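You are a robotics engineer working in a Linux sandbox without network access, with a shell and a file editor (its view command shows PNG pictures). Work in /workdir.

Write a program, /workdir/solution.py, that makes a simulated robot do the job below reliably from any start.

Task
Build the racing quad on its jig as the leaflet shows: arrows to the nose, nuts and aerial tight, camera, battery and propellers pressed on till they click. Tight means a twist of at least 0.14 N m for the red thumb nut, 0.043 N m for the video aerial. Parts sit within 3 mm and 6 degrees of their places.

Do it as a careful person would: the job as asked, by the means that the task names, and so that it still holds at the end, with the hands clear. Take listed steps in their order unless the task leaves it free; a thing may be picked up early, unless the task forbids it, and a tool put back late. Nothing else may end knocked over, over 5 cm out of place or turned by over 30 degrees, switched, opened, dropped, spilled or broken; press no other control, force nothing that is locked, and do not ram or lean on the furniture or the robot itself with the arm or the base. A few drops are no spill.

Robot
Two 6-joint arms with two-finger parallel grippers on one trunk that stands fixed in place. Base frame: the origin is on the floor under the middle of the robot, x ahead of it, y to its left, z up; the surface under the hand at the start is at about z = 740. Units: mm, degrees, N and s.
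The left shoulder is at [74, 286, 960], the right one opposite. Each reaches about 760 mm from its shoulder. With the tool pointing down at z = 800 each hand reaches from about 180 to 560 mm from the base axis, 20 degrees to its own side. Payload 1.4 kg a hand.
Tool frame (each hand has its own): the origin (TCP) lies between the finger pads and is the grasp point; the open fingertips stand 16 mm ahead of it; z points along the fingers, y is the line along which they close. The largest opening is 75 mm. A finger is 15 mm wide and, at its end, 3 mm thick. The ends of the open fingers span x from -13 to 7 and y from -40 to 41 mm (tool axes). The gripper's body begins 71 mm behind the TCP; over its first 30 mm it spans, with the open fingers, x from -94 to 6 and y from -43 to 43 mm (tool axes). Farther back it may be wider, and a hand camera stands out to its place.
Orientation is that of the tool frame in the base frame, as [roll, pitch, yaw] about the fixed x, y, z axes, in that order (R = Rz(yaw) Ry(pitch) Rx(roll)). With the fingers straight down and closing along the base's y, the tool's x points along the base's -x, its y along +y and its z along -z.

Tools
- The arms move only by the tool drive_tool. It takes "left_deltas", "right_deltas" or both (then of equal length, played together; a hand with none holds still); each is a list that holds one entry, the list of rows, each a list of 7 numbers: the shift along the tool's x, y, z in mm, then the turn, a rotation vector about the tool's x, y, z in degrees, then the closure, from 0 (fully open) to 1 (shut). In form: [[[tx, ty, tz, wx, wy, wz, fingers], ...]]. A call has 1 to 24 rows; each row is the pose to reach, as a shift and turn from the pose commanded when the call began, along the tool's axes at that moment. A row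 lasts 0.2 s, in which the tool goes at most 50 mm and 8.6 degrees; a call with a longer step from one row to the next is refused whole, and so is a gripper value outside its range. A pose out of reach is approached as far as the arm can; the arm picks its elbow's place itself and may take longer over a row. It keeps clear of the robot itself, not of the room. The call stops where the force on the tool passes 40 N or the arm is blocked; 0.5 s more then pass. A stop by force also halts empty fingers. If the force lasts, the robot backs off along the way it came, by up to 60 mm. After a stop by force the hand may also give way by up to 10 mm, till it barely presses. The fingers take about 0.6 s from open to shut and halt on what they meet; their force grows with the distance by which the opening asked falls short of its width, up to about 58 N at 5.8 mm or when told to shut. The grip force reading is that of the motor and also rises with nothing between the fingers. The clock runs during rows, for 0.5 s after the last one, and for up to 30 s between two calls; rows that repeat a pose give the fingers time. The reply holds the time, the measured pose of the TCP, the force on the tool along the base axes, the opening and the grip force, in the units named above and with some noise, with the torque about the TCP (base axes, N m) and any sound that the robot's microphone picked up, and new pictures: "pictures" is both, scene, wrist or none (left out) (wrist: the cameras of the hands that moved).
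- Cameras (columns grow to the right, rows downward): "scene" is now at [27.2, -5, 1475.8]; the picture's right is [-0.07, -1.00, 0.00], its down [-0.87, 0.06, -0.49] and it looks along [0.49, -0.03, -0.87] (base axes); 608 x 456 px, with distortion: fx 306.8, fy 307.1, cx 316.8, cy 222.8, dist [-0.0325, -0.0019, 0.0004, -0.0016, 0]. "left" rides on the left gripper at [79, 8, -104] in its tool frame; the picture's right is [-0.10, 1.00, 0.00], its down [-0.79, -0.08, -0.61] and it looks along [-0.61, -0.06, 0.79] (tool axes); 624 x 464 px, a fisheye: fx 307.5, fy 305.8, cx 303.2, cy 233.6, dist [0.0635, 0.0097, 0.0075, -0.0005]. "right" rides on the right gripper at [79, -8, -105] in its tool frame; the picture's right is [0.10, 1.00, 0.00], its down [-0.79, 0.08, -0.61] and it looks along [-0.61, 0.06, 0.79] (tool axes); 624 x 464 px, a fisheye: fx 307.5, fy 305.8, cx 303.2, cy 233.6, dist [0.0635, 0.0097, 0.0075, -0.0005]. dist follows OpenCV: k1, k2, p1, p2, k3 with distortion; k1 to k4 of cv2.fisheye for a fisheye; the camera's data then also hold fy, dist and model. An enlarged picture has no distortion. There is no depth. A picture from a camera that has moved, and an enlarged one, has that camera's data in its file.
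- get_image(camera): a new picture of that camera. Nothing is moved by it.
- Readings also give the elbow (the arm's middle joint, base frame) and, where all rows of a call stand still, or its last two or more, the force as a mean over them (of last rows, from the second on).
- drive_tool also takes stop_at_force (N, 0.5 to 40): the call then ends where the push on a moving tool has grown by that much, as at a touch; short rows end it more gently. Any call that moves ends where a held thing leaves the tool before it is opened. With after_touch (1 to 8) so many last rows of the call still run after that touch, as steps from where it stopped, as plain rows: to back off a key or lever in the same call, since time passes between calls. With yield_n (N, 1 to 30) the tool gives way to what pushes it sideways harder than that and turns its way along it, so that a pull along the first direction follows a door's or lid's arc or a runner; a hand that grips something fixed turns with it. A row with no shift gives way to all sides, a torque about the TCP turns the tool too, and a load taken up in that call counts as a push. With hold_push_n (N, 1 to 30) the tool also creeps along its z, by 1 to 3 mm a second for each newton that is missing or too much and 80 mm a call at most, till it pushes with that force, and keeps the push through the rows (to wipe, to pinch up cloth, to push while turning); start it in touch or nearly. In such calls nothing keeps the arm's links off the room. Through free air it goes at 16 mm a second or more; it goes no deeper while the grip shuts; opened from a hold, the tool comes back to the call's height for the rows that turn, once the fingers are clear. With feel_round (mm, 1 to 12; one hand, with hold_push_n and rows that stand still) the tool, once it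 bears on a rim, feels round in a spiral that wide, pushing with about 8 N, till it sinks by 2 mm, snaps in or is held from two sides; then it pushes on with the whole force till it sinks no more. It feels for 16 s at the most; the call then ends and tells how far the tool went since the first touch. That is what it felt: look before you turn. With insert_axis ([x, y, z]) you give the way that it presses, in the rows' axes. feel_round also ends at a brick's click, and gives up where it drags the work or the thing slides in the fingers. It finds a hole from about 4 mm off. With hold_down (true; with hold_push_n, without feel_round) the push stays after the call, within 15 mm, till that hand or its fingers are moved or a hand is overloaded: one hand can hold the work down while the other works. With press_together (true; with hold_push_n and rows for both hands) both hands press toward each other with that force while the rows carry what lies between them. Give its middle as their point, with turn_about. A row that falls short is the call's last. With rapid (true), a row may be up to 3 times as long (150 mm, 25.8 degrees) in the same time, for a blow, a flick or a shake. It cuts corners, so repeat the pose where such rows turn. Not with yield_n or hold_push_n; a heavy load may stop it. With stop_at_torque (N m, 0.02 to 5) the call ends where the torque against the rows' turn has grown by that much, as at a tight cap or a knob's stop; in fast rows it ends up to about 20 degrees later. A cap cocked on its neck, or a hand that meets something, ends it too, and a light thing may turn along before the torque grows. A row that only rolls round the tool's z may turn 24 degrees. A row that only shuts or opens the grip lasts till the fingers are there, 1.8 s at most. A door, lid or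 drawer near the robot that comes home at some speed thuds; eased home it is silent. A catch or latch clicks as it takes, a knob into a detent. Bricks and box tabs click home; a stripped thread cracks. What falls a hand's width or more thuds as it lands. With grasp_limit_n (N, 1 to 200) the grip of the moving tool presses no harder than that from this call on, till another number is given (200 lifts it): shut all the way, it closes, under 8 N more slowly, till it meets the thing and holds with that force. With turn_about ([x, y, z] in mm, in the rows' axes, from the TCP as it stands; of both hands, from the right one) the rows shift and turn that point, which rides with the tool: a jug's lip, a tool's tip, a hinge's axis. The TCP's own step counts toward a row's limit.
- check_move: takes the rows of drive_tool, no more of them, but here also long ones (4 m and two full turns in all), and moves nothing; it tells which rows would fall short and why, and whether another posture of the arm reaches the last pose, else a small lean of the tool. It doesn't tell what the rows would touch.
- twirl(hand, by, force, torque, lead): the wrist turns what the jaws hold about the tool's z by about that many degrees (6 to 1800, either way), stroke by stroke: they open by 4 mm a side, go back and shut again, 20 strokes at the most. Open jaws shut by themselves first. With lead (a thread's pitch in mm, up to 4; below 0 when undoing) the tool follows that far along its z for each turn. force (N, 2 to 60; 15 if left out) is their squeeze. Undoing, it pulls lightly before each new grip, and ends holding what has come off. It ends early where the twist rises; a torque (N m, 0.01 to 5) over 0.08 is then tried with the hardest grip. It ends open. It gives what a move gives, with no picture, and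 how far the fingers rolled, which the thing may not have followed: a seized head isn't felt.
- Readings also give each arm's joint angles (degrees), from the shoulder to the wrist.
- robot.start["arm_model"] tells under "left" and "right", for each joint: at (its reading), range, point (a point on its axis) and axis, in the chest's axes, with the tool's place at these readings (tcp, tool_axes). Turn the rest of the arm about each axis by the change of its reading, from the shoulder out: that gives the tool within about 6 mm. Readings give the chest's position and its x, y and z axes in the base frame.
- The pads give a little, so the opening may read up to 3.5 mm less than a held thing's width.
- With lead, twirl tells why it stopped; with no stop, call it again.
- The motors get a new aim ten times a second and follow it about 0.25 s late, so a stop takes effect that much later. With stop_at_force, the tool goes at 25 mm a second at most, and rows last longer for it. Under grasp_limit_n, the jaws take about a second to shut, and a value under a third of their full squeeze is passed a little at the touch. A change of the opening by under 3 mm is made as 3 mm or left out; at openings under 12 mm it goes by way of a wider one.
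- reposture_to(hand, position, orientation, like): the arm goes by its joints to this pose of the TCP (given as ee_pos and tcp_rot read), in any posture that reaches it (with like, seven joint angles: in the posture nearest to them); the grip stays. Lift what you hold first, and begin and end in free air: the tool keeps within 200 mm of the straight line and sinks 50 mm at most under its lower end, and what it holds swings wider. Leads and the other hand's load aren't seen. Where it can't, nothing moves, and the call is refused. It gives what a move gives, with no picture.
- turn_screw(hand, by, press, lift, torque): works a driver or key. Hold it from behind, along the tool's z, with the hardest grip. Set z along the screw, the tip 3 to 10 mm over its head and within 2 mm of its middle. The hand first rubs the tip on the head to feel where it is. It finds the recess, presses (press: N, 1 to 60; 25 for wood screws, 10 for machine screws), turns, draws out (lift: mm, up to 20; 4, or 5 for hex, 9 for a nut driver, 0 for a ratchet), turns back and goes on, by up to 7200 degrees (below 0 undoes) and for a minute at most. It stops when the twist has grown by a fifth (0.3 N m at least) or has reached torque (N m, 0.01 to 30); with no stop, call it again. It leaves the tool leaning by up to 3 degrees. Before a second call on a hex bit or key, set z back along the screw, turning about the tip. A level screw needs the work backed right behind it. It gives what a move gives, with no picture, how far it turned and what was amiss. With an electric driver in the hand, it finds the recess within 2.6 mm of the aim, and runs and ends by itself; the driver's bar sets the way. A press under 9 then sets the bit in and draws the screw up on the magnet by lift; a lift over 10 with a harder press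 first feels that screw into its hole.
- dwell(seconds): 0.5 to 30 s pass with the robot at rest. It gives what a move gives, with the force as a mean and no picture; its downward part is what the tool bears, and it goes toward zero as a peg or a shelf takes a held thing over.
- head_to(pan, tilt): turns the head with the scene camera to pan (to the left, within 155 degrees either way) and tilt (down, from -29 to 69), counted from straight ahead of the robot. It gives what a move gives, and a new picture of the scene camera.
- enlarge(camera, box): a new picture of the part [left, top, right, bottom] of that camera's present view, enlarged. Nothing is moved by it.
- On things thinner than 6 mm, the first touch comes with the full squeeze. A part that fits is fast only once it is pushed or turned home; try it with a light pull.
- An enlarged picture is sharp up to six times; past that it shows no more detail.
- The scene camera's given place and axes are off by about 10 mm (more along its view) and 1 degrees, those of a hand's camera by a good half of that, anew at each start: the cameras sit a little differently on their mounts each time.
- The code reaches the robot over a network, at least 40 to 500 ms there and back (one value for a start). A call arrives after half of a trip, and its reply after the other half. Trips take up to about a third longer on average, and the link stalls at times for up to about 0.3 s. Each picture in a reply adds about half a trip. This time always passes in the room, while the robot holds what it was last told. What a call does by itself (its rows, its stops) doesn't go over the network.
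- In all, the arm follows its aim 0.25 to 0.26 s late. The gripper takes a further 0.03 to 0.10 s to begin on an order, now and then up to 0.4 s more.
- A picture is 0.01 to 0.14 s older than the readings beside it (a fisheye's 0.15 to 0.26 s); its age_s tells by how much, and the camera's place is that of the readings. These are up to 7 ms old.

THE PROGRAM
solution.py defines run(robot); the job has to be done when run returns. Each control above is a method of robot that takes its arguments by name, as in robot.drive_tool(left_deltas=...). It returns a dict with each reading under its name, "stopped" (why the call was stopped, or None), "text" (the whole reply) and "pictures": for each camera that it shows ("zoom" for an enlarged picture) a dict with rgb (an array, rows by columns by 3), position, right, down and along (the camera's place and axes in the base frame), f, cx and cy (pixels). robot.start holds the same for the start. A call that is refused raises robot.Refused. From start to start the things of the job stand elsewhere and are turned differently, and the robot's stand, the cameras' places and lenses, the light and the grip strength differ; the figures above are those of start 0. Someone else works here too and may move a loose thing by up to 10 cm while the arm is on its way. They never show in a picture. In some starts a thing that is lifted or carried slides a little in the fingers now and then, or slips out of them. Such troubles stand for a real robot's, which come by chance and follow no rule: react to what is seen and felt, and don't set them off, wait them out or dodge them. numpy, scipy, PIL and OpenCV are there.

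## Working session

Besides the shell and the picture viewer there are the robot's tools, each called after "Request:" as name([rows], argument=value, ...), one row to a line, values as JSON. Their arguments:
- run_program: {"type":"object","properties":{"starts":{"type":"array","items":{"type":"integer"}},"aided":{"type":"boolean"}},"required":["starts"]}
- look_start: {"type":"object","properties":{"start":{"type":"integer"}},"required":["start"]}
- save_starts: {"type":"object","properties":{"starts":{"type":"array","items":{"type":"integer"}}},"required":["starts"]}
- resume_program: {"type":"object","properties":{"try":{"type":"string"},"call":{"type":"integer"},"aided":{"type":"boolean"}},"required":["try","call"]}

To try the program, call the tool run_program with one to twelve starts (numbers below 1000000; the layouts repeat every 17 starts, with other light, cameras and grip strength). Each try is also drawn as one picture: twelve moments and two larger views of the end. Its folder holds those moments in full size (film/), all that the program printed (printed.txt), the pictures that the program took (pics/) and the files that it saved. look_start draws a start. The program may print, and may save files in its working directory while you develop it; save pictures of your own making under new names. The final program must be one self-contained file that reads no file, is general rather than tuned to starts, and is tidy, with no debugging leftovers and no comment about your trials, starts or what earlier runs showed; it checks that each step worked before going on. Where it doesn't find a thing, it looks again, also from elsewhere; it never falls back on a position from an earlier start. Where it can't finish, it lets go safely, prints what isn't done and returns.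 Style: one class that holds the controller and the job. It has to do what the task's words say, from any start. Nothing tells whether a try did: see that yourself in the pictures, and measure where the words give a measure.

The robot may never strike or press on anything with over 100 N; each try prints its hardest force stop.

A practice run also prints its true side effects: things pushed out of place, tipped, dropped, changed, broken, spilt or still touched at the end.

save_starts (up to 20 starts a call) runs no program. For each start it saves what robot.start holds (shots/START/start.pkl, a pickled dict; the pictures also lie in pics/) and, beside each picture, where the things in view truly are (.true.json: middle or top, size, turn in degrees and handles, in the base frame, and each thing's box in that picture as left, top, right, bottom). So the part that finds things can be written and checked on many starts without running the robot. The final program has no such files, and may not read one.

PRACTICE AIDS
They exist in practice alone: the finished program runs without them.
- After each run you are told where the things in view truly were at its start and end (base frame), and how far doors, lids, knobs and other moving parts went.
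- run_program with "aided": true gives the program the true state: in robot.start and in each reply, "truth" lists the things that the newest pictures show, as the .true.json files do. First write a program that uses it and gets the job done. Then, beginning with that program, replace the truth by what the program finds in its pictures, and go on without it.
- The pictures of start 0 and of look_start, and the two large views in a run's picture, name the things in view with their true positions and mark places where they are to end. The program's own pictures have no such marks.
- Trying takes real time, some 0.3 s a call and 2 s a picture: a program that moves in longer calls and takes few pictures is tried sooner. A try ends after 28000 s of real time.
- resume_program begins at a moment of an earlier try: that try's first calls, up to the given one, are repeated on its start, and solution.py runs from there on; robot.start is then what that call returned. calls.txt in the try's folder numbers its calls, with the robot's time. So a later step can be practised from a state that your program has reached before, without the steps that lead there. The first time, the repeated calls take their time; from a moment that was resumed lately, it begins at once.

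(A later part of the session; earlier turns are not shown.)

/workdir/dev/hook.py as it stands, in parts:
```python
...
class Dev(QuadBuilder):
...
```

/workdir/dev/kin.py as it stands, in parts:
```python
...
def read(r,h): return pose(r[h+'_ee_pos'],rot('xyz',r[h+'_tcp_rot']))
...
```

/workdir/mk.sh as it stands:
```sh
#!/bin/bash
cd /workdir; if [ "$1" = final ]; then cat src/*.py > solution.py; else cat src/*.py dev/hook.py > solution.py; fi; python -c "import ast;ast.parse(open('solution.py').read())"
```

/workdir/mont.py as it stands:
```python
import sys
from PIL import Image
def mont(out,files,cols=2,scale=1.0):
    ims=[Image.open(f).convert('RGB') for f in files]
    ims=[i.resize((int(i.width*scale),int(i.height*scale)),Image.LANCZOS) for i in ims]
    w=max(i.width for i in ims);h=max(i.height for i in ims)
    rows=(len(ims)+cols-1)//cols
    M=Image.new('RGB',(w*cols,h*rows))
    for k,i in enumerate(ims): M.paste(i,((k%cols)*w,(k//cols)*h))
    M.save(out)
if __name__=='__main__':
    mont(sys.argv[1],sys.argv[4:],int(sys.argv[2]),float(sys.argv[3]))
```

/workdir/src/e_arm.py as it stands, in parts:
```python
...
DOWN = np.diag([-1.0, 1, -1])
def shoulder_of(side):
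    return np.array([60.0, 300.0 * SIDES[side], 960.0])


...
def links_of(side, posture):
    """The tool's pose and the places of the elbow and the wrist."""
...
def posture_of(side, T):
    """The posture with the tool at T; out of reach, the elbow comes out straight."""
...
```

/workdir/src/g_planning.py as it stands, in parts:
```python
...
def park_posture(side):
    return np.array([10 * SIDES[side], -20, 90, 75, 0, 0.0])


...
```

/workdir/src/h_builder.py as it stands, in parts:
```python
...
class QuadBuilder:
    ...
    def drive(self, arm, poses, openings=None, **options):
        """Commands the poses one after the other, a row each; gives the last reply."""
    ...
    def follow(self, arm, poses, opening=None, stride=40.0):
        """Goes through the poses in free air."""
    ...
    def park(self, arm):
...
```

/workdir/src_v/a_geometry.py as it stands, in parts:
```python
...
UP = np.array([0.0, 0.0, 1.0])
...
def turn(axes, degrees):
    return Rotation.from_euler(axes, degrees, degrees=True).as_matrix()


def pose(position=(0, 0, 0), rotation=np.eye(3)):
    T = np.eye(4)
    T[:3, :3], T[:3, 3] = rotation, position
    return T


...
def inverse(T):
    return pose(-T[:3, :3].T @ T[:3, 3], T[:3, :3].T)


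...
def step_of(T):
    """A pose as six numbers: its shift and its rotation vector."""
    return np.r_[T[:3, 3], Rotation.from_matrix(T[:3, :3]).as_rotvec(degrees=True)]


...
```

Request:
run_program(starts=[12,4,0,7])

```text
start 12: the program ran to its end; ended at 42 s after 29 calls; force stops 0; side effects: none; picture: runs/010_start12/film.png
truly, at the start (base frame, mm): bottom plate middle [277.0, -171.0, 782.0], turned -90.0 degrees; green motor arm middle [282.0, 174.0, 755.0], turned 120.0 degrees; green motor arm middle [290.0, 24.0, 755.0], turned -80.0 degrees; purple motor arm middle [350.0, 255.0, 755.0], turned 95.0 degrees; purple motor arm middle [449.0, 326.0, 755.0], turned 42.0 degrees; red speed controller board middle [265.0, -283.0, 746.0], turned 176.0 degrees; blue flight controller board middle [332.0, -324.0, 746.0], turned 169.0 degrees; yellow video transmitter board middle [456.0, -224.0, 746.0], turned -68.0 degrees; top plate middle [362.0, -169.0, 759.0], turned -90.0 degrees; spacer sleeve middle [529.0, -99.0, 767.0], turned -90.0 degrees; spacer sleeve middle [529.0, -154.0, 767.0], turned -90.0 degrees; green push-on propeller middle [395.0, 392.0, 745.0], turned -117.0 degrees; green push-on propeller middle [321.0, 422.0, 745.0], turned -93.0 degrees; purple push-on propeller middle [363.0, 450.0, 745.0], turned -83.0 degrees; purple push-on propeller middle [252.0, 476.0, 745.0], turned 66.0 degrees; red thumb nut middle [390.0, -292.0, 747.0], turned 23.0 degrees
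truly, at the end (base frame, mm): bottom plate middle [277.0, -171.0, 782.0], turned -90.0 degrees; green motor arm middle [282.0, 174.0, 755.0], turned 120.0 degrees; green motor arm middle [290.0, 24.0, 755.0], turned -80.0 degrees; purple motor arm middle [350.0, 255.0, 755.0], turned 95.0 degrees; purple motor arm middle [449.0, 326.0, 755.0], turned 42.0 degrees; red speed controller board middle [265.0, -283.0, 746.0], turned 176.0 degrees; blue flight controller board middle [332.0, -324.0, 746.0], turned 169.0 degrees; yellow video transmitter board middle [456.0, -224.0, 746.0], turned -68.0 degrees; top plate middle [362.0, -169.0, 759.0], turned -90.0 degrees; spacer sleeve middle [529.0, -99.0, 767.0], turned -90.0 degrees; spacer sleeve middle [529.0, -154.0, 767.0], turned -90.0 degrees; green push-on propeller middle [395.0, 392.0, 745.0], turned -117.0 degrees; green push-on propeller middle [321.0, 422.0, 745.0], turned -93.0 degrees; purple push-on propeller middle [363.0, 450.0, 745.0], turned -83.0 degrees; purple push-on propeller middle [252.0, 476.0, 745.0], turned 66.0 degrees; red thumb nut middle [390.0, -292.0, 747.0], turned 23.0 degrees
.do_step(step)
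    ~~~~~~~~~~~~~~~^^^^^^
  File "solution.py", line 1517, in do_step
    self.pick(move)
    ~~~~~~~~~^^^^^^
  File "solution.py", line 1601, in pick
    return super().pick(move, *a, **k)
           ~~~~~~~~~~~~^^^^^^^^^^^^^^^
  File "solution.py", line 1433, in pick
    raise Trouble(f"the {part.name} is not where it was")
<run_path>.Trouble: the bottom plate is not where it was

start 4: the program ran to its end; ended at 173 s after 91 calls; force stops 0; side effects: none; picture: runs/010_start4/film.png
truly, at the start (base frame, mm): bottom plate middle [348.0, -171.0, 782.0], turned -90.0 degrees; green motor arm middle [368.0, 110.0, 755.0], turned -105.0 degrees; green motor arm middle [425.0, 275.0, 755.0], turned 97.0 degrees; purple motor arm middle [372.0, 274.0, 755.0], turned 89.0 degrees; purple motor arm middle [490.0, 247.0, 755.0], turned 81.0 degrees; red speed controller board middle [311.0, -20.0, 746.0], turned 43.0 degrees; blue flight controller board middle [502.0, -297.0, 746.0], turned -20.0 degrees; yellow video transmitter board middle [489.0, -61.0, 746.0], turned -85.0 degrees; top plate middle [433.0, -169.0, 759.0], turned -90.0 degrees; spacer sleeve middle [600.0, -99.0, 767.0], turned -90.0 degrees; spacer sleeve middle [600.0, -154.0, 767.0], turned -90.0 degrees; green push-on propeller middle [521.0, 408.0, 745.0], turned -106.0 degrees; green push-on propeller middle [346.0, 422.0, 745.0], turned -103.0 degrees; purple push-on propeller middle [464.0, 451.0, 745.0], turned -56.0 degrees; purple push-on propeller middle [321.0, 411.0, 745.0], turned -81.0 degrees; red thumb nut middle [569.0, -181.0, 747.0], turned 177.0 degrees
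truly, at the end (base frame, mm): bottom plate middle [485.0, 70.0, 790.0], turned -90.0 degrees; green motor arm middle [533.0, 24.0, 780.0], turned -45.0 degrees; green motor arm middle [425.0, 275.0, 755.0], turned 97.0 degrees; purple motor arm middle [533.0, 119.0, 780.0], turned 45.0 degrees; purple motor arm middle [490.0, 247.0, 755.0], turned 81.0 degrees; red speed controller board middle [311.0, -20.0, 746.0], turned 43.0 degrees; blue flight controller board middle [502.0, -297.0, 746.0], turned -20.0 degrees; yellow video transmitter board middle [489.0, -61.0, 746.0], turned -85.0 degrees; top plate middle [433.0, -169.0, 759.0], turned -90.0 degrees; spacer sleeve middle [600.0, -99.0, 767.0], turned -90.0 degrees; spacer sleeve middle [600.0, -154.0, 767.0], turned -90.0 degrees; green push-on propeller middle [521.0, 408.0, 745.0], turned -106.0 degrees; green push-on propeller middle [346.0, 422.0, 745.0], turned -103.0 degrees; purple push-on propeller middle [464.0, 451.0, 745.0], turned -56.0 degrees; purple push-on propeller middle [321.0, 411.0, 745.0], turned -81.0 degrees; red thumb nut middle [569.0, -181.0, 747.0], turned 177.0 degrees

start 0: the program ran to its end; ended at 128 s after 69 calls; force stops 0; side effects: none; picture: runs/010_start0/film.png
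truly, at the start (base frame, mm): bottom plate middle [394.0, -395.0, 768.0], turned 127.0 degrees; green motor arm middle [335.0, 194.0, 755.0], turned 94.0 degrees; green motor arm middle [460.0, 205.0, 755.0], turned 88.0 degrees; purple motor arm middle [363.0, 219.0, 755.0], turned 109.0 degrees; purple motor arm middle [489.0, 178.0, 755.0], turned 59.0 degrees; red speed controller board middle [363.0, -74.0, 746.0], turned -130.0 degrees; blue flight controller board middle [471.0, -124.0, 746.0], turned -85.0 degrees; yellow video transmitter board middle [321.0, -7.0, 746.0], turned -53.0 degrees; top plate middle [433.0, -240.0, 759.0], turned -90.0 degrees; spacer sleeve middle [600.0, -170.0, 767.0], turned -90.0 degrees; spacer sleeve middle [600.0, -225.0, 767.0], turned -90.0 degrees; green push-on propeller middle [514.0, 367.0, 745.0], turned -105.0 degrees; green push-on propeller middle [399.0, 305.0, 745.0], turned -80.0 degrees; purple push-on propeller middle [484.0, 378.0, 745.0], turned -112.0 degrees; purple push-on propeller middle [332.0, 357.0, 745.0], turned -80.0 degrees; red thumb nut middle [527.0, -184.0, 747.0], turned -13.0 degrees
truly, at the end (base frame, mm): bottom plate middle [485.0, -1.0, 790.0], turned -90.0 degrees; green motor arm middle [564.0, -45.0, 764.0], turned -9.0 degrees; green motor arm middle [460.0, 205.0, 755.0], turned 88.0 degrees; purple motor arm middle [363.0, 219.0, 755.0], turned 109.0 degrees; purple motor arm middle [489.0, 178.0, 755.0], turned 59.0 degrees; red speed controller board middle [363.0, -74.0, 746.0], turned -130.0 degrees; blue flight controller board middle [471.0, -124.0, 746.0], turned -85.0 degrees; yellow video transmitter board middle [321.0, -7.0, 746.0], turned -53.0 degrees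; top plate middle [433.0, -240.0, 759.0], turned -90.0 degrees; spacer sleeve middle [600.0, -170.0, 767.0], turned -90.0 degrees; spacer sleeve middle [600.0, -225.0, 767.0], turned -90.0 degrees; green push-on propeller middle [514.0, 367.0, 745.0], turned -105.0 degrees; green push-on propeller middle [399.0, 305.0, 745.0], turned -80.0 degrees; purple push-on propeller middle [484.0, 378.0, 745.0], turned -112.0 degrees; purple push-on propeller middle [332.0, 357.0, 745.0], turned -80.0 degrees; red thumb nut middle [527.0, -184.0, 747.0], turned -13.0 degrees
pick
    return super().pick(move, *a, **k)
           ~~~~~~~~~~~~^^^^^^^^^^^^^^^
  File "solution.py", line 1429, in pick
    self.travel(arm, raised(part.T @ relative, HOVER + 20), move.opening)
    ~~~~~~~~~~~^^^^^^^^^^^^^^^^^^^^^^^^^^^^^^^^^^^^^^^^^^^^^^^^^^^^^^^^^^
  File "solution.py", line 1277, in travel
    raise Trouble("no free way was found")
<run_path>.Trouble: no free way was found

start 7: the program ran to its end; ended at 187 s after 94 calls; force stops 0; side effects: none; picture: runs/010_start7/film.png
truly, at the start (base frame, mm): bottom plate middle [344.0, -408.0, 768.0], turned 127.0 degrees; green motor arm middle [252.0, 175.0, 755.0], turned 98.0 degrees; green motor arm middle [382.0, 206.0, 755.0], turned 86.0 degrees; purple motor arm middle [333.0, 230.0, 755.0], turned 59.0 degrees; purple motor arm middle [431.0, 175.0, 755.0], turned 97.0 degrees; red speed controller board middle [234.0, -165.0, 747.0], turned -135.0 degrees; blue flight controller board middle [420.0, -323.0, 746.0], turned 115.0 degrees; yellow video transmitter board middle [476.0, -186.0, 746.0], turned 70.0 degrees; top plate middle [362.0, -240.0, 759.0], turned -90.0 degrees; spacer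 sleeve middle [529.0, -170.0, 767.0], turned -90.0 degrees; spacer sleeve middle [529.0, -225.0, 767.0], turned -90.0 degrees; green push-on propeller middle [508.0, 385.0, 745.0], turned -33.0 degrees; green push-on propeller middle [313.0, 354.0, 745.0], turned -105.0 degrees; purple push-on propeller middle [404.0, 359.0, 745.0], turned -101.0 degrees; purple push-on propeller middle [284.0, 396.0, 745.0], turned -87.0 degrees; red thumb nut middle [298.0, -3.0, 747.0], turned 87.0 degrees
truly, at the end (base frame, mm): bottom plate middle [415.0, -1.0, 790.0], turned -90.0 degrees; green motor arm middle [462.0, -47.0, 780.0], turned -45.0 degrees; green motor arm middle [382.0, 206.0, 755.0], turned 86.0 degrees; purple motor arm middle [462.0, 48.0, 780.0], turned 45.0 degrees; purple motor arm middle [431.0, 175.0, 755.0], turned 97.0 degrees; red speed controller board middle [234.0, -165.0, 747.0], turned -135.0 degrees; blue flight controller board middle [420.0, -323.0, 746.0], turned 115.0 degrees; yellow video transmitter board middle [476.0, -186.0, 746.0], turned 70.0 degrees; top plate middle [362.0, -240.0, 759.0], turned -90.0 degrees; spacer sleeve middle [529.0, -170.0, 767.0], turned -90.0 degrees; spacer sleeve middle [529.0, -225.0, 767.0], turned -90.0 degrees; green push-on propeller middle [508.0, 385.0, 745.0], turned -33.0 degrees; green push-on propeller middle [313.0, 354.0, 745.0], turned -105.0 degrees; purple push-on propeller middle [404.0, 359.0, 745.0], turned -101.0 degrees; purple push-on propeller middle [284.0, 396.0, 745.0], turned -87.0 degrees; red thumb nut middle [298.0, -3.0, 747.0], turned 87.0 degrees
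```

```bash
cd /workdir; cut -c1-210 runs/010_start0/log.txt | grep -v "^  File\|^    " | sed 's/  */ /g'; echo; cut -c1-210 runs/010_start12/log.txt | grep -v "^  File\|^    "| sed 's/  */ /g'
```

```text
 1 drive l n10 [ 299.2 342.8 1124.6] F [ 0. -0. 1.] o 75.0 g 0.1 
 2 drive r n7 [ 297.7 -342.7 1124.1] F [ 2. -0. 1.] o 75.0 g 0.0 
mount left [ 7.86 4.61 -10.65 -0.04 0.01 0.11] [ 3.87 0.04 -13.52 0.02 -0.04 0.11]
 14 drive l n13 [416. 42.4 910.3] F [-2. 1. -1.] o 75.0 g 0.2 
 15 LOOK f424 0.4s tip [-4.21 3.95 -1.41 -1.88 2.28 2.36] ji0.92 tr0.74 ra1.00 topl0.76 bopl0.79 grar0.93 puar0.78 rebo0.80 blbo0.63 yebo0.56 ba0.92 ae0.90 nu0.61 ca0.98 sl0.81 sl0.68
 16 drive l n8 [420.4 36.5 870.9] F [-1. 1. -1.] o 75.0 g 0.0 
 17 LOOK f375 0.2s tip [-0.95 -2.15 -0.04 0.25 0.08 0.4 ] ji0.96 tr0.96 ra0.99 topl0.62 grar0.95 puar0.76 rebo0.83 blbo0.70 yebo0.43 ba0.97 ae0.85 nu0.70 ca0.95 sl0.80 sl0.51
mount right [ 4.42 3.53 -1.43 -0.04 -0.02 -0.11] [ 3.72 -2.37 -3.6 -0.02 0.1 -0.07]
 19 drive l n14 [ 299.2 340.5 1125.7] F [1. 0. 2.] o 75.0 g 0.1 
 20 drive r n13 [416. -47.3 910.9] F [-1. -2. -1.] o 75.0 g 0.1 
 21 LOOK f412 0.3s tip [-8.38 -1.28 1.16 -0.39 -2.05 0.47] ji0.96 tr0.62 ra1.00 topl0.76 grar0.97 grar0.71 puar0.87 puar0.94 rebo0.79 blbo0.73 yebo0.71 grpr0.82 grpr0.74 pupr0.75 ba0.88 nu0.74 ca0.85 sl0.59
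 22 drive r n8 [425.8 -44.5 870.3] F [-2. -1. 0.] o 75.0 g 0.1 
 23 LOOK f364 0.2s tip [-1.85 2.5 -0.18 -0.37 0.2 -0.19] ji0.97 tr0.99 ra0.96 grar0.98 puar0.82 rebo0.79 blbo0.76 yebo0.33 ba0.94 nu0.86 ca0.90
STEP 0 bottom plate call 23
 pick bottom plate right cost 1.0 w 46.1 at [ 3.42 -3.42 38.08] pitch 22 open 62.1 62.1 from [ 387.48 -401.51 740.02]
 24 drive r n23 [ 393.7 -390.5 846.5] F [ 1. 0. -0.] o 62.0 g 0.0 
 25 drive r n8 [ 393.3 -391. 830.9] F [-0. 0. 1.] o 62.0 g 0.0 
 26 LOOK f345 0.1s tip [-0.9 1.22 1.2 -0.17 0.66 0.15] tr0.97 bopl0.71
 27 drive r n13 [ 393.9 -393.7 777.1] F [ 0. 1. -0.] o 62.0 g 0.1 
 28 LOOK f486 0.1s tip [ 0.22 0.72 0.58 -0.08 0.31 0.07] tr0.96 bopl0.62
 29 drive r n17 [ 393.9 -393.7 775.7] F [1. 0. 0.] o 62.0 g 0.1 
 30 LOOK f488 0.1s tip [-0.34 -0.14 -0.24 0.03 0.09 0.03] tr1.00 bopl0.66
 31 drive r n17 [ 392.5 -393.6 778. ] F [ 1. -1. 0.] o 62.0 g 0.1 
 32 LOOK f497 0.1s tip [ 0.02 0.25 -0.09 -0.01 0.06 0.01] tr1.00 bopl0.66
 33 drive r n1 {'grasp_limit_n': 30.0} [ 392.9 -393.9 776.6] F [1. 1. 0.] o 45.4 g 28.9 
 34 drive r n5 [ 388.7 -393.1 821.7] F [ 0. -0. -2.] o 45.4 g 29.0 
 35 drive r n24 [ 477. -220.1 829.5] F [-4. -1. -0.] o 45.4 g 28.7 
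 36 drive r n24 [482. -7. 829.8] F [ 0. 0. -0.] o 45.4 g 29.0 
 37 drive r n9 [481.9 -5.4 808.8] F [ 0. 0. -1.] o 45.4 g 28.9 
 38 LOOK f467 0.2s tip [-0.58 -1.17 -0.99 0.15 0.09 -0.19] ji0.95 bopl0.53 puar0.83 blbo0.86 ba0.97 grip [-0.44 0.08 -1.04 0.24 0.02 0.11]
 39 drive r n12 [485.7 -4.9 809.8] F [-0. -1. -0.] o 45.4 g 28.8 
 40 LOOK f458 0.2s tip [-0.06 -0.27 0.08 0.05 -0.01 -0.01] ji0.87 bopl0.50 puar0.84 blbo0.86 ba1.00 grip [-0.04 0.06 0.02 0.05 -0.06 0. ]
 insert miss [ 0.14 -0.05 11.93 0.07 -0.18 -0.2 ] entry 8.399999999999999
 41 drive r n17 [486.3 -4.4 797.9] F [-0. -0. 3.] o 45.4 g 28.2 
 inserted [-0.06 0.92 -0.06 0.13 0.02 0.14]
 42 drive r n1 [486.6 -4.6 798.3] F [1. 0. 1.] o 45.4 g 28.7 
 43 drive r n1 [487.1 -3.3 798.1] F [0. 0. 1.] o 62.3 g 0.2 
 44 drive r n3 [484.8 -5.1 819. ] F [0. 0. 0.] o 62.3 g 0.1 
 45 LOOK f426 0.2s tip [-0.04 -0.41 -0.97 0.01 0.07 -0.02] ji0.97 bopl0.51 grar0.97 puar0.90 blbo0.85 ba0.85
STEP 1 green arm call 45
 pick green arm left cost 13.2 w 25 at [77.33 3.33 25.11] pitch 40 open 41.0 41.0 from [332.25 145.8 740.01]
 46 drive r n17 [ 302.1 -343.9 1122.2] F [1. 0. 1.] o 62.3 g 0.2 
 47 drive l n10 [327.5 219.2 834.7] F [-0. 0. 0.] o 41.0 g 0.1 
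 48 drive l n8 [328.5 217.7 814.1] F [-0. -0. 1.] o 41.0 g 0.1 
 49 LOOK f413 0.2s tip [ 0.75 -2.66 -0.64 0.34 -0.2 -0.25] grar0.72 grar0.78 puar0.75 puar0.74 grpr0.73 grpr0.71 pupr0.73 pupr0.77 ba0.87
 50 drive l n13 [327.5 223.1 763.8] F [ 0. -2. 1.] o 41.0 g 0.1 
 51 LOOK f580 0.2s tip [-0.46 0.42 -0.3 -0.12 -0.05 0.14] grar0.68 grar0.75 puar0.72 puar0.70 grpr0.56 grpr0.65 pupr0.71
 52 drive l n1 {'grasp_limit_n': 30.0} [326.8 224.1 762.6] F [-0. 0. 0.] o 23.8 g 27.1 
 53 drive l n5 [325.1 225.5 810.2] F [-0. 0. 0.] o 23.6 g 27.4 
 54 drive l n24 [469.4 30.8 879.5] F [-1. 1. -1.] o 23.6 g 27.4 
 55 drive l n24 [553.6 -61.5 870.2] F [ 5. -4. 0.] o 23.6 g 27.0 
 56 drive l n1 [555.2 -68.3 867. ] F [ 2. -2. 0.] o 23.6 g 26.9 
 57 drive l n9 [553.5 -68.5 837.9] F [ 1. -1. 0.] o 23.6 g 26.9 
 58 LOOK f535 0.3s tip [-1.16 1.18 -2.36 -0.06 0.52 0.2 ] ji0.95 tr0.70 ra0.99 topl0.64 bopl0.60 grar0.63 ae0.76 nu0.84 sl0.87 grip [-0.29 -0.18 -1.17 0.02 -0.06 -0.47]
 59 drive l n12 [557.1 -71.1 836. ] F [ 1. -2. -0.] o 23.6 g 26.8 
 60 LOOK f528 0.3s tip [-0.05 -0.09 -0.83 0.08 0.04 0.02] ji0.94 tr0.73 ra0.96 topl0.64 bopl0.60 grar0.67 ae0.69 nu0.84 sl0.85 grip [ 0.27 0.13 -0.38 0.21 0.07 0.1 ]
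 61 drive l n12 [559.4 -72.8 847.8] F [ 1. -1. -1.] o 23.6 g 27.0 
 62 LOOK f520 0.3s tip [-0.29 -0.02 0.04 0.06 0.02 0.05] ji0.94 tr0.70 ra0.98 topl0.68 bopl0.58 grar0.65 ae0.87 nu0.81 sl0.86 grip [0.02 0.19 0.15 0.11 0.08 0.1 ]
 63 drive l n11 [559.1 -73.2 844.3] F [ 1. -1. 1.] o 23.6 g 27.1 
 64 LOOK f519 0.3s tip [ 0.42 0.05 -0.02 -0.06 -0.01 0.04] ji0.94 tr0.70 ra0.98 topl0.68 bopl0.60 grar0.66 ae0.74 nu0.83 sl0.82 grip [0. 0.24 0.29 0.06 0.15 0.14]
 insert miss [ 1.75 1.14 45.82 0.2 -0.58 -0.2 ] entry 40.6
 65 drive l n16 [560.9 -74.3 835.5] F [ 2. -1. 2.] o 23.8 g 27.2 
 inserted [ 4.03 1.19 36.02 0.09 -1.31 0.1 ]
 66 drive l n1 [560.4 -74. 835.1] F [-2. 1. 1.] o 23.8 g 27.7 
 67 drive l n1 [559.8 -73.4 833.2] F [-0. -0. 1.] o 40.7 g 0.0 
 68 drive l n6 [561.2 -73.8 896.4] F [-3. 3. 0.] o 40.7 g 0.0 
 69 LOOK f669 0.2s tip [-4.31 2.77 -9.85 0.83 1.08 -0.49] ji0.11 tr0.77 ra0.98 topl0.74 bopl0.41 grar0.02 blbo0.77 ae0.79 nu0.77 nu0.77 sl0.80 sl0.80
STEP 2 purple arm call 69
 pick purple arm left cost 7.0 w 25 at [81.83 4.75 26.08] pitch 22 open 41.0 41.0 from [371.3 173.22 740.01]
Traceback (most recent call last):
<run_path>.Trouble: no free way was found


 1 drive l n6 [ 299.6 341.4 1125.9] F [ 1. -1. 2.] o 75.0 g 0.0 
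 2 drive r n8 [ 298.9 -341.6 1126.3] F [ 1. -1. 2.] o 75.0 g 0.0 
mount left [-3.09 5.2 -3.56 0.25 -0.13 -0.73] [ 4.86 3.87 -1.28 -0.15 0.27 -0.72]
 16 drive l n12 [376.3 84.2 911.1] F [-3. 3. -1.] o 75.0 g 0.0 
 17 LOOK f373 0.3s tip [-11.33 -2.13 -0.04 -1.57 0.25 0.15] ji0.90 tr0.82 ra0.92 topl0.78 bopl0.49 grar0.61 grar0.57 puar0.73 blbo0.66 nu0.73 sl0.71 sl0.83
 18 drive l n7 [388.2 83.7 873.1] F [-2. 1. -1.] o 75.0 g 0.1 
 19 LOOK f346 0.2s tip [-1.23 -2.58 1.65 0.6 0.36 0.66] ji0.91 tr0.97 ra0.96 topl0.78 grar0.49 grar0.80 puar0.85 ba0.91 ae0.84 sl0.52 sl0.70
mount right [-0.72 0.23 -1.99 -0.19 -0.31 -0.18] [-0.37 1.04 -1.11 -0.32 0.24 -0.04]
 21 drive l n13 [ 299.1 341.9 1124.6] F [-0. 0. -2.] o 75.0 g 0.1 
 22 drive r n14 [360.5 19.3 911.3] F [-1. -2. -0.] o 75.0 g 0.0 
 23 LOOK f399 0.3s tip [ -9.2 -11.96 -1.27 0.81 1.17 0.22] ji0.86 tr0.97 ra0.97 topl0.78 grar0.80 grar0.70 puar0.43 puar0.65 grpr0.74 ba0.74 ca0.87 sl0.56
 24 drive r n8 [369.1 33.2 873. ] F [-4. -3. -1.] o 75.0 g 0.0 
 25 LOOK f360 0.2s tip [-2.26 2.27 -0.31 -0.42 -0.12 -0.68] ji0.94 ra1.00 grar0.72 grar0.86 puar0.76 puar0.81 ba0.77 ca0.80 sl0.48
STEP 0 bottom plate call 25
 pick bottom plate left cost 1.3 w 33.5 at [-19.17 0. 37.9 ] pitch 12 open 49.5 49.5 from [ 269.71 -176.67 754.02]
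 26 drive r n15 [ 299.7 -342.4 1127.7] F [-0. -1. 1.] o 75.0 g 0.1 
 27 drive l n20 [ 281.3 -151.1 860.7] F [-0. 3. -1.] o 50.1 g 0.1 
 28 drive l n8 [ 280.8 -153.2 839.1] F [-2. 5. 0.] o 50.1 g 0.0 
 29 LOOK f403 0.2s tip [ 5.86 -1.84 -5.62 -0.11 0.72 0.13] tr0.75 topl0.79 bopl0.27 rebo0.64 blbo0.62 yebo0.64 nu0.81 nu0.79
Traceback (most recent call last):
<run_path>.Trouble: the bottom plate is not where it was
```

```bash
cd /workdir && cat > lg.sh <<'E'
#!/bin/bash
# lg.sh run from_regex [n]
f=/workdir/runs/$1/log.txt
sed -n "/${2:-.}/,\$p" $f | grep -v "^  File\|^    " | sed 's/  */ /g; s/\[ /[/g; s/ \]/]/g; s/ drive / /; s/\(tip \[[^]]*\]\).*\(grip.*\)/\1 \2/' | cut -c1-${W:-170} | head -${3:-60}
E
chmod +x lg.sh; for s in 4 7; do grep "pick\|insert" runs/010_start$s/log.txt | sed 's/  */ /g'; done; ./lg.sh 010_start4 "STEP 1" 28; python mont.py v/a.png 3 1 runs/010_start12/ov29.jpg runs/010_start0/ov40.jpg runs/010_start0/ov64.jpg
```

```text
 pick bottom plate left cost 1.0 w 46.1 at [-3.42 -3.42 38.08] pitch 22 open 62.1 62.1 from [ 353.74 -156.12 754.02]
 insert miss [ 0.07 0.49 13.58 0.02 -0.1 0.12] entry 8.399999999999999
 inserted [-0.01 -0.26 -0.45 -0.22 0.04 -0.17]
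 pick green arm left cost 3.0 w 14 at [48.69 0. 18.38] pitch 22 open 26.0 26.0 from [379.64 167.62 740.05]
 insert miss [ 0.49 -0.19 45.18 -0.08 -0.13 0.08] entry 40.6
 inserted [ 0.09 0.5 -0.57 0.14 -0.33 0.05]
 pick purple arm left cost 1.9 w 14 at [48.69 0. 18.38] pitch 22 open 30.0 30.0 from [369.44 242.91 740.02]
 insert miss [-0.24 0.06 45.09 0.09 -0.04 -0.03] entry 40.6
 inserted [ 0.22 0.15 -0.07 0.12 0.04 0.06]
 pick bottom plate right cost 0.3 w 46.1 at [ 2.77 2.77 37.9 ] pitch 12 open 62.1 62.1 from [ 355.71 -416.99 740.01]
 insert miss [ 0.49 1.77 12.08 -0.11 0.07 -0.1 ] entry 8.399999999999999
 inserted [-0.29 -0.88 -0.32 0.07 -0.24 0.04]
 pick green arm right cost 1.0 w 14 at [49.02 0. 18.2 ] pitch 12 open 30.0 30.0 from [260.38 123.16 740.03]
 insert miss [-1.24 -0.25 43.56 -0.14 0. 0. ] entry 40.6
 inserted [ 1.09 -0.82 0.27 -0.24 0.03 0.15]
 pick purple arm left cost 0.0 w 14 at [36.99 0. 17.3 ] pitch -0 open 30.0 30.0 from [310.53 183.99 740.02]
 insert miss [-0.4 -0.21 44.1 -0.14 0.2 -0.15] entry 40.6
 inserted [0.17 0.24 0.55 0.24 0.26 0.23]
STEP 1 green arm call 49
 pick green arm left cost 3.0 w 14 at [48.69 0. 18.38] pitch 22 open 26.0 26.0 from [379.64 167.62 740.05]
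 50 l n10 [374.1 107.9 822.6] F [1. 0. -1.] o 25.5 g 0.1 
 51 l n8 [371.8 106.5 807.6] F [-0. -0. 1.] o 25.5 g 0.1 
 52 LOOK f536 0.2s tip [0.71 0.81 -0.63 0.08 0.24 -0.06] ji0.89 tr0.81 topl0.66 grar0.70 rebo0.70 nu0.70
 53 l n13 [369.2 105. 756.5] F [-1. -0. 0.] o 25.5 g 0.0 
 54 LOOK f840 0.1s tip [-0.09 0.1 0.14 0.06 0.08 0.] ji0.85 grar0.61 rebo0.65
 55 l n1 {'grasp_limit_n': 30.0} [369.8 104.3 756.1] F [-1. 2. 1.] o 12.9 g 26.3 
 56 l n5 [367.7 105.9 800.8] F [1. -0. -2.] o 12.9 g 26.3 
 57 l n19 [539. 21.4 847.6] F [5. -3. -0.] o 12.9 g 25.8 
 58 l n9 [535.5 20. 823.9] F [4. -2. -1.] o 12.9 g 25.7 
 59 LOOK f618 0.2s tip [0.33 -1.65 1.29 -0. -0.18 0.07] grip [-0.05 0.09 -0.52 0.04 0.21 0.34]
 60 l n12 [540.3 21.4 830.4] F [0. -0. -1.] o 12.9 g 26.3 
 61 LOOK f609 0.2s tip [-0.4 -0.28 -0.37 0.01 0.05 -0.01] grip [0.22 -0.02 -0.23 0.07 0.06 -0.04]
 62 l n11 [539.3 24.1 822.7] F [-0. 0. -0.] o 12.9 g 26.0 
 63 LOOK f613 0.2s tip [-0.06 -0.01 -0.06 0. 0. -0.01] grip [0.17 -0.04 -0.09 -0. -0.02 -0.01]
 64 l n12 [539.7 21.7 826.3] F [-1. 1. -1.] o 12.9 g 25.6 
 65 LOOK f609 0.2s tip [0.13 -0.08 -0.08 -0.05 -0.01 -0.01] grip [0.2 -0.03 -0.1 0.01 -0.05 -0.04]
 insert miss [0.49 -0.19 45.18 -0.08 -0.13 0.08] entry 40.6
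 66 l n17 [539.7 22.5 811.3] F [-4. 3. 1.] o 12.9 g 26.3 
 67 l n8 [539.7 22. 781.2] F [-2. 2. 2.] o 12.9 g 25.9 
 inserted [0.09 0.5 -0.57 0.14 -0.33 0.05]
 68 l n1 [539.4 21.6 781.2] F [-4. 2. -0.] o 12.9 g 26.0 
 69 l n1 [539.8 22. 781.6] F [-1. 0. -1.] o 25.9 g 0.0 
 70 l n6 [539.4 21. 835.4] F [-3. 2. -1.] o 25.9 g 0.1 
 71 LOOK f732 0.2s tip [-0. -0.05 -0.32 -0.08 0.01 -0.] ji0.90 ra0.95 bopl0.67 grar0.73 yebo0.83
STEP 2 purple arm call 71
 pick purple arm left cost 1.9 w 14 at [48.69 0. 18.38] pitch 22 open 30.0 30.0 from [369.44 242.91 740.02]
```

View /workdir/v/a.png

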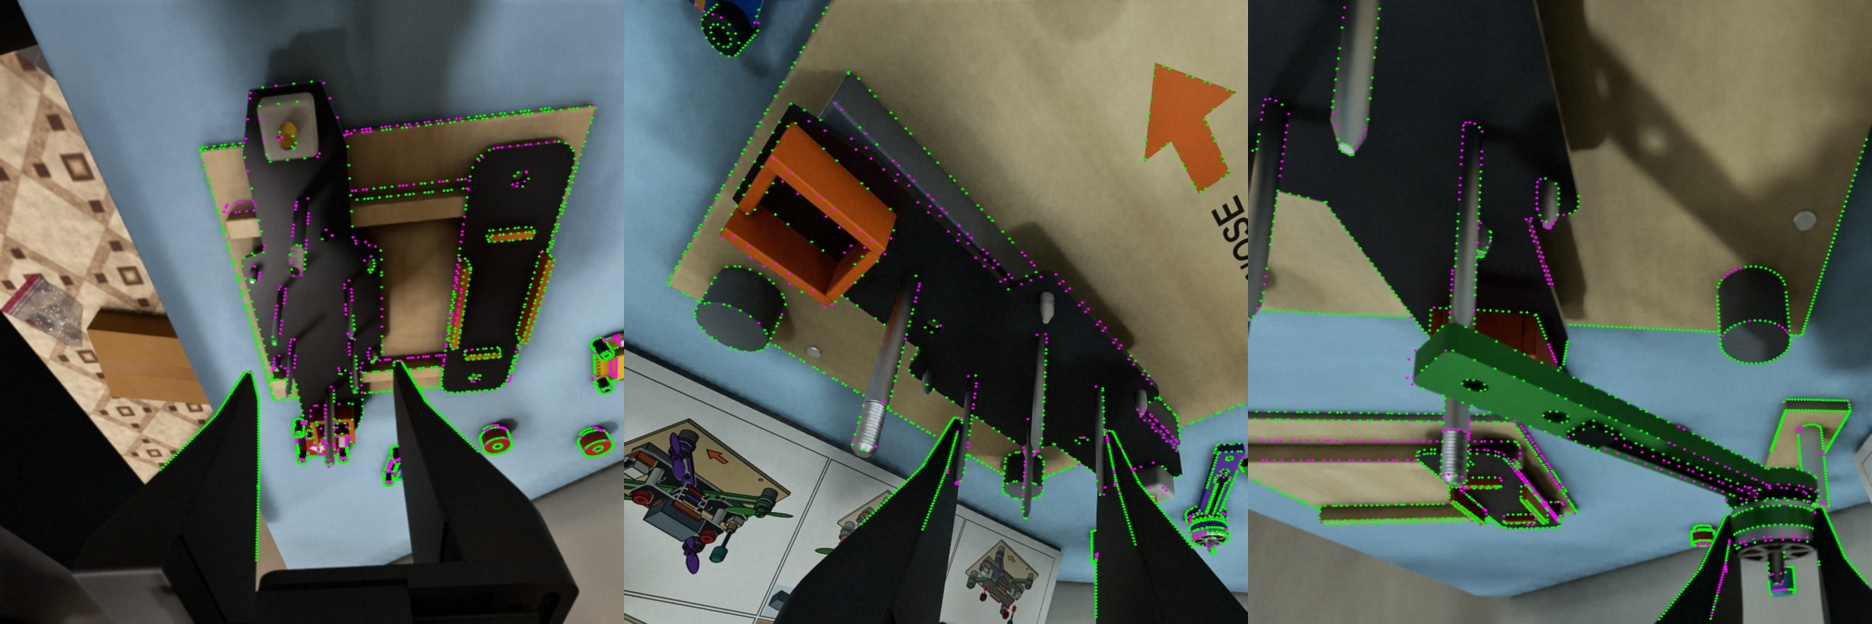

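```bash
cd /workdir && cat > dev/extra.py <<'E'
def _run(self):
    n=int(os.getcwd().split('start')[-1]);arm=self.arms[0];rng=np.random.default_rng(1)
    for a in self.arms: self.park(a)
    far,pitch,roll={1:(590,35,0),10:(550,22,30),4:(470,10,-60),0:(380,0,0)}[n]
    b=np.radians(-35);er=np.array([np.cos(b),np.sin(b),0]);et=np.cross(UP,er)
    P=shoulder_of('left')*(1,1,0)+er*far+UP*850;R=turn('z',-35+roll)@DOWN@turn('y',-pitch)
    self.follow(arm,list(links_of('left',np.linspace(park_posture('left'),posture_of('left',pose(P+40*UP,R)),40))[0]))
    def desc(v,h,a=6,r=0):
        side=-a*et+r*er
        return [h*UP+side]*2+[z*UP+side*max(0,1-(h-z)/max(10,1.5*v)) for z in np.linspace(h,0,round(h/v)+1)[1:]]
    def ring(k,zs=.7): return er*np.cos(k*np.pi/2)+(et*.7+UP*zs)*np.sin(k*np.pi/2)
    def dith(A,n,h=0,zs=.7): return [h*UP*(1-k/n)+A*(1-k/n)*ring(k,zs) for k in range(n+1)]
    kinds={'v3.5h24':desc(3.5,24),'v3.5h42':desc(3.5,42),'v7h35':desc(7,35),'v12h48':desc(12,48),'v7h35r+':desc(7,35,6,8),'v7h35r-':desc(7,35,6,-8),
      'v2h30':desc(2,30),'d8':dith(8,20),'d12z':dith(12,20,0,1.),'d8h20':dith(8,20,20),'d8h40':dith(8,16,40)}
    for name,offs in kinds.items():
        out=[]
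        for t in range(6):
            Q=P+rng.uniform(-1,1,3)*[2,2,4]
            self.drive(arm,[pose(Q+offs[0]/2,R)]+[pose(Q+o,R) for o in offs])
            out.append(np.r_[np.array([er,et,UP])@(arm.read[:3,3]-Q),step_of(inverse(pose(Q,R))@arm.read)[3:]])
        out=np.array(out);print(f'{name:9s}',out.mean(0)[:3].round(1),out.std(0),file=open('out.txt','a'))
Dev.run=_run
E
./mk.sh
```

```text
(no output)
```

Request:
run_program(starts=[1,10,4,0])

```text
start 1: the program ran to its end; ended at 253 s after 69 calls; force stops 0; side effects: none; picture: runs/011_start1/film.png
truly, at the start (base frame, mm): bottom plate middle [515.0, -353.0, 777.0], turned -137.0 degrees; green motor arm middle [376.0, 136.0, 755.0], turned -84.0 degrees; green motor arm middle [496.0, 203.0, 755.0], turned 118.0 degrees; purple motor arm middle [422.0, 240.0, 755.0], turned 90.0 degrees; purple motor arm middle [542.0, 240.0, 755.0], turned 90.0 degrees; red speed controller board middle [590.0, -368.0, 746.0], turned 139.0 degrees; blue flight controller board middle [556.0, -304.0, 746.0], turned -7.0 degrees; yellow video transmitter board middle [568.0, -202.0, 746.0], turned -126.0 degrees; top plate middle [468.0, -205.0, 759.0], turned -90.0 degrees; spacer sleeve middle [635.0, -135.0, 767.0], turned -90.0 degrees; spacer sleeve middle [635.0, -190.0, 767.0], turned -90.0 degrees; green push-on propeller middle [552.0, 412.0, 745.0], turned -91.0 degrees; green push-on propeller middle [470.0, 355.0, 745.0], turned -66.0 degrees; purple push-on propeller middle [391.0, 340.0, 745.0], turned -114.0 degrees; purple push-on propeller middle [379.0, 441.0, 745.0], turned 36.0 degrees; red thumb nut middle [347.0, -9.0, 747.0], turned 146.0 degrees
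truly, at the end (base frame, mm): bottom plate middle [515.0, -353.0, 777.0], turned -137.0 degrees; green motor arm middle [376.0, 136.0, 755.0], turned -84.0 degrees; green motor arm middle [496.0, 203.0, 755.0], turned 118.0 degrees; purple motor arm middle [422.0, 240.0, 755.0], turned 90.0 degrees; purple motor arm middle [542.0, 240.0, 755.0], turned 90.0 degrees; red speed controller board middle [590.0, -368.0, 746.0], turned 139.0 degrees; blue flight controller board middle [556.0, -304.0, 746.0], turned -7.0 degrees; yellow video transmitter board middle [568.0, -202.0, 746.0], turned -126.0 degrees; top plate middle [468.0, -205.0, 759.0], turned -90.0 degrees; spacer sleeve middle [635.0, -135.0, 767.0], turned -90.0 degrees; spacer sleeve middle [635.0, -190.0, 767.0], turned -90.0 degrees; green push-on propeller middle [552.0, 412.0, 745.0], turned -91.0 degrees; green push-on propeller middle [470.0, 355.0, 745.0], turned -66.0 degrees; purple push-on propeller middle [391.0, 340.0, 745.0], turned -114.0 degrees; purple push-on propeller middle [379.0, 441.0, 745.0], turned 36.0 degrees; red thumb nut middle [347.0, -9.0, 747.0], turned 146.0 degrees

start 10: the program ran to its end; ended at 102 s after 69 calls; force stops 0; side effects: none; picture: runs/011_start10/film.png
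truly, at the start (base frame, mm): bottom plate middle [379.0, 32.0, 772.0], turned 51.0 degrees; green motor arm middle [356.0, 109.0, 755.0], turned -143.0 degrees; green motor arm middle [502.0, 226.0, 755.0], turned 94.0 degrees; purple motor arm middle [380.0, 224.0, 755.0], turned 120.0 degrees; purple motor arm middle [538.0, 221.0, 755.0], turned 91.0 degrees; red speed controller board middle [549.0, -117.0, 746.0], turned -95.0 degrees; blue flight controller board middle [350.0, -91.0, 746.0], turned 83.0 degrees; yellow video transmitter board middle [568.0, -352.0, 746.0], turned 0.0 degrees; top plate middle [468.0, -205.0, 759.0], turned -90.0 degrees; spacer sleeve middle [635.0, -135.0, 767.0], turned -90.0 degrees; spacer sleeve middle [635.0, -190.0, 767.0], turned -90.0 degrees; green push-on propeller middle [522.0, 361.0, 745.0], turned -98.0 degrees; green push-on propeller middle [407.0, 415.0, 745.0], turned -75.0 degrees; purple push-on propeller middle [489.0, 396.0, 745.0], turned -88.0 degrees; purple push-on propeller middle [404.0, 325.0, 745.0], turned -73.0 degrees; red thumb nut middle [395.0, -364.0, 747.0], turned 179.0 degrees
truly, at the end (base frame, mm): bottom plate middle [379.0, 32.0, 772.0], turned 51.0 degrees; green motor arm middle [356.0, 109.0, 755.0], turned -143.0 degrees; green motor arm middle [502.0, 226.0, 755.0], turned 94.0 degrees; purple motor arm middle [380.0, 224.0, 755.0], turned 120.0 degrees; purple motor arm middle [538.0, 221.0, 755.0], turned 91.0 degrees; red speed controller board middle [549.0, -117.0, 746.0], turned -95.0 degrees; blue flight controller board middle [350.0, -91.0, 746.0], turned 83.0 degrees; yellow video transmitter board middle [568.0, -352.0, 746.0], turned 0.0 degrees; top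 plate middle [468.0, -205.0, 759.0], turned -90.0 degrees; spacer sleeve middle [635.0, -135.0, 767.0], turned -90.0 degrees; spacer sleeve middle [635.0, -190.0, 767.0], turned -90.0 degrees; green push-on propeller middle [522.0, 361.0, 745.0], turned -98.0 degrees; green push-on propeller middle [407.0, 415.0, 745.0], turned -75.0 degrees; purple push-on propeller middle [489.0, 396.0, 745.0], turned -88.0 degrees; purple push-on propeller middle [404.0, 325.0, 745.0], turned -73.0 degrees; red thumb nut middle [395.0, -364.0, 747.0], turned 179.0 degrees

start 4: the program ran to its end; ended at 247 s after 69 calls; force stops 0; side effects: none; picture: runs/011_start4/film.png
truly, at the start (base frame, mm): bottom plate middle [348.0, -171.0, 782.0], turned -90.0 degrees; green motor arm middle [368.0, 110.0, 755.0], turned -105.0 degrees; green motor arm middle [425.0, 275.0, 755.0], turned 97.0 degrees; purple motor arm middle [372.0, 274.0, 755.0], turned 89.0 degrees; purple motor arm middle [490.0, 247.0, 755.0], turned 81.0 degrees; red speed controller board middle [311.0, -20.0, 746.0], turned 43.0 degrees; blue flight controller board middle [502.0, -297.0, 746.0], turned -20.0 degrees; yellow video transmitter board middle [489.0, -61.0, 746.0], turned -85.0 degrees; top plate middle [433.0, -169.0, 759.0], turned -90.0 degrees; spacer sleeve middle [600.0, -99.0, 767.0], turned -90.0 degrees; spacer sleeve middle [600.0, -154.0, 767.0], turned -90.0 degrees; green push-on propeller middle [521.0, 408.0, 745.0], turned -106.0 degrees; green push-on propeller middle [346.0, 422.0, 745.0], turned -103.0 degrees; purple push-on propeller middle [464.0, 451.0, 745.0], turned -56.0 degrees; purple push-on propeller middle [321.0, 411.0, 745.0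], turned -81.0 degrees; red thumb nut middle [569.0, -181.0, 747.0], turned 177.0 degrees
truly, at the end (base frame, mm): bottom plate middle [348.0, -171.0, 782.0], turned -90.0 degrees; green motor arm middle [368.0, 110.0, 755.0], turned -105.0 degrees; green motor arm middle [425.0, 275.0, 755.0], turned 97.0 degrees; purple motor arm middle [372.0, 274.0, 755.0], turned 89.0 degrees; purple motor arm middle [490.0, 247.0, 755.0], turned 81.0 degrees; red speed controller board middle [311.0, -20.0, 746.0], turned 43.0 degrees; blue flight controller board middle [502.0, -297.0, 746.0], turned -20.0 degrees; yellow video transmitter board middle [489.0, -61.0, 746.0], turned -85.0 degrees; top plate middle [433.0, -169.0, 759.0], turned -90.0 degrees; spacer sleeve middle [600.0, -99.0, 767.0], turned -90.0 degrees; spacer sleeve middle [600.0, -154.0, 767.0], turned -90.0 degrees; green push-on propeller middle [521.0, 408.0, 745.0], turned -106.0 degrees; green push-on propeller middle [346.0, 422.0, 745.0], turned -103.0 degrees; purple push-on propeller middle [464.0, 451.0, 745.0], turned -56.0 degrees; purple push-on propeller middle [321.0, 411.0, 745.0], turned -81.0 degrees; red thumb nut middle [569.0, -181.0, 747.0], turned 177.0 degrees

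start 0: the program ran to its end; ended at 236 s after 69 calls; force stops 0; side effects: none; picture: runs/011_start0/film.png
truly, at the start (base frame, mm): bottom plate middle [394.0, -395.0, 768.0], turned 127.0 degrees; green motor arm middle [335.0, 194.0, 755.0], turned 94.0 degrees; green motor arm middle [460.0, 205.0, 755.0], turned 88.0 degrees; purple motor arm middle [363.0, 219.0, 755.0], turned 109.0 degrees; purple motor arm middle [489.0, 178.0, 755.0], turned 59.0 degrees; red speed controller board middle [363.0, -74.0, 746.0], turned -130.0 degrees; blue flight controller board middle [471.0, -124.0, 746.0], turned -85.0 degrees; yellow video transmitter board middle [321.0, -7.0, 746.0], turned -53.0 degrees; top plate middle [433.0, -240.0, 759.0], turned -90.0 degrees; spacer sleeve middle [600.0, -170.0, 767.0], turned -90.0 degrees; spacer sleeve middle [600.0, -225.0, 767.0], turned -90.0 degrees; green push-on propeller middle [514.0, 367.0, 745.0], turned -105.0 degrees; green push-on propeller middle [399.0, 305.0, 745.0], turned -80.0 degrees; purple push-on propeller middle [484.0, 378.0, 745.0], turned -112.0 degrees; purple push-on propeller middle [332.0, 357.0, 745.0], turned -80.0 degrees; red thumb nut middle [527.0, -184.0, 747.0], turned -13.0 degrees
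truly, at the end (base frame, mm): bottom plate middle [394.0, -395.0, 768.0], turned 127.0 degrees; green motor arm middle [335.0, 194.0, 755.0], turned 94.0 degrees; green motor arm middle [460.0, 205.0, 755.0], turned 88.0 degrees; purple motor arm middle [363.0, 219.0, 755.0], turned 109.0 degrees; purple motor arm middle [489.0, 178.0, 755.0], turned 59.0 degrees; red speed controller board middle [363.0, -74.0, 746.0], turned -130.0 degrees; blue flight controller board middle [471.0, -124.0, 746.0], turned -85.0 degrees; yellow video transmitter board middle [321.0, -7.0, 746.0], turned -53.0 degrees; top plate middle [433.0, -240.0, 759.0], turned -90.0 degrees; spacer sleeve middle [600.0, -170.0, 767.0], turned -90.0 degrees; spacer sleeve middle [600.0, -225.0, 767.0], turned -90.0 degrees; green push-on propeller middle [514.0, 367.0, 745.0], turned -105.0 degrees; green push-on propeller middle [399.0, 305.0, 745.0], turned -80.0 degrees; purple push-on propeller middle [484.0, 378.0, 745.0], turned -112.0 degrees; purple push-on propeller middle [332.0, 357.0, 745.0], turned -80.0 degrees; red thumb nut middle [527.0, -184.0, 747.0], turned -13.0 degrees
```

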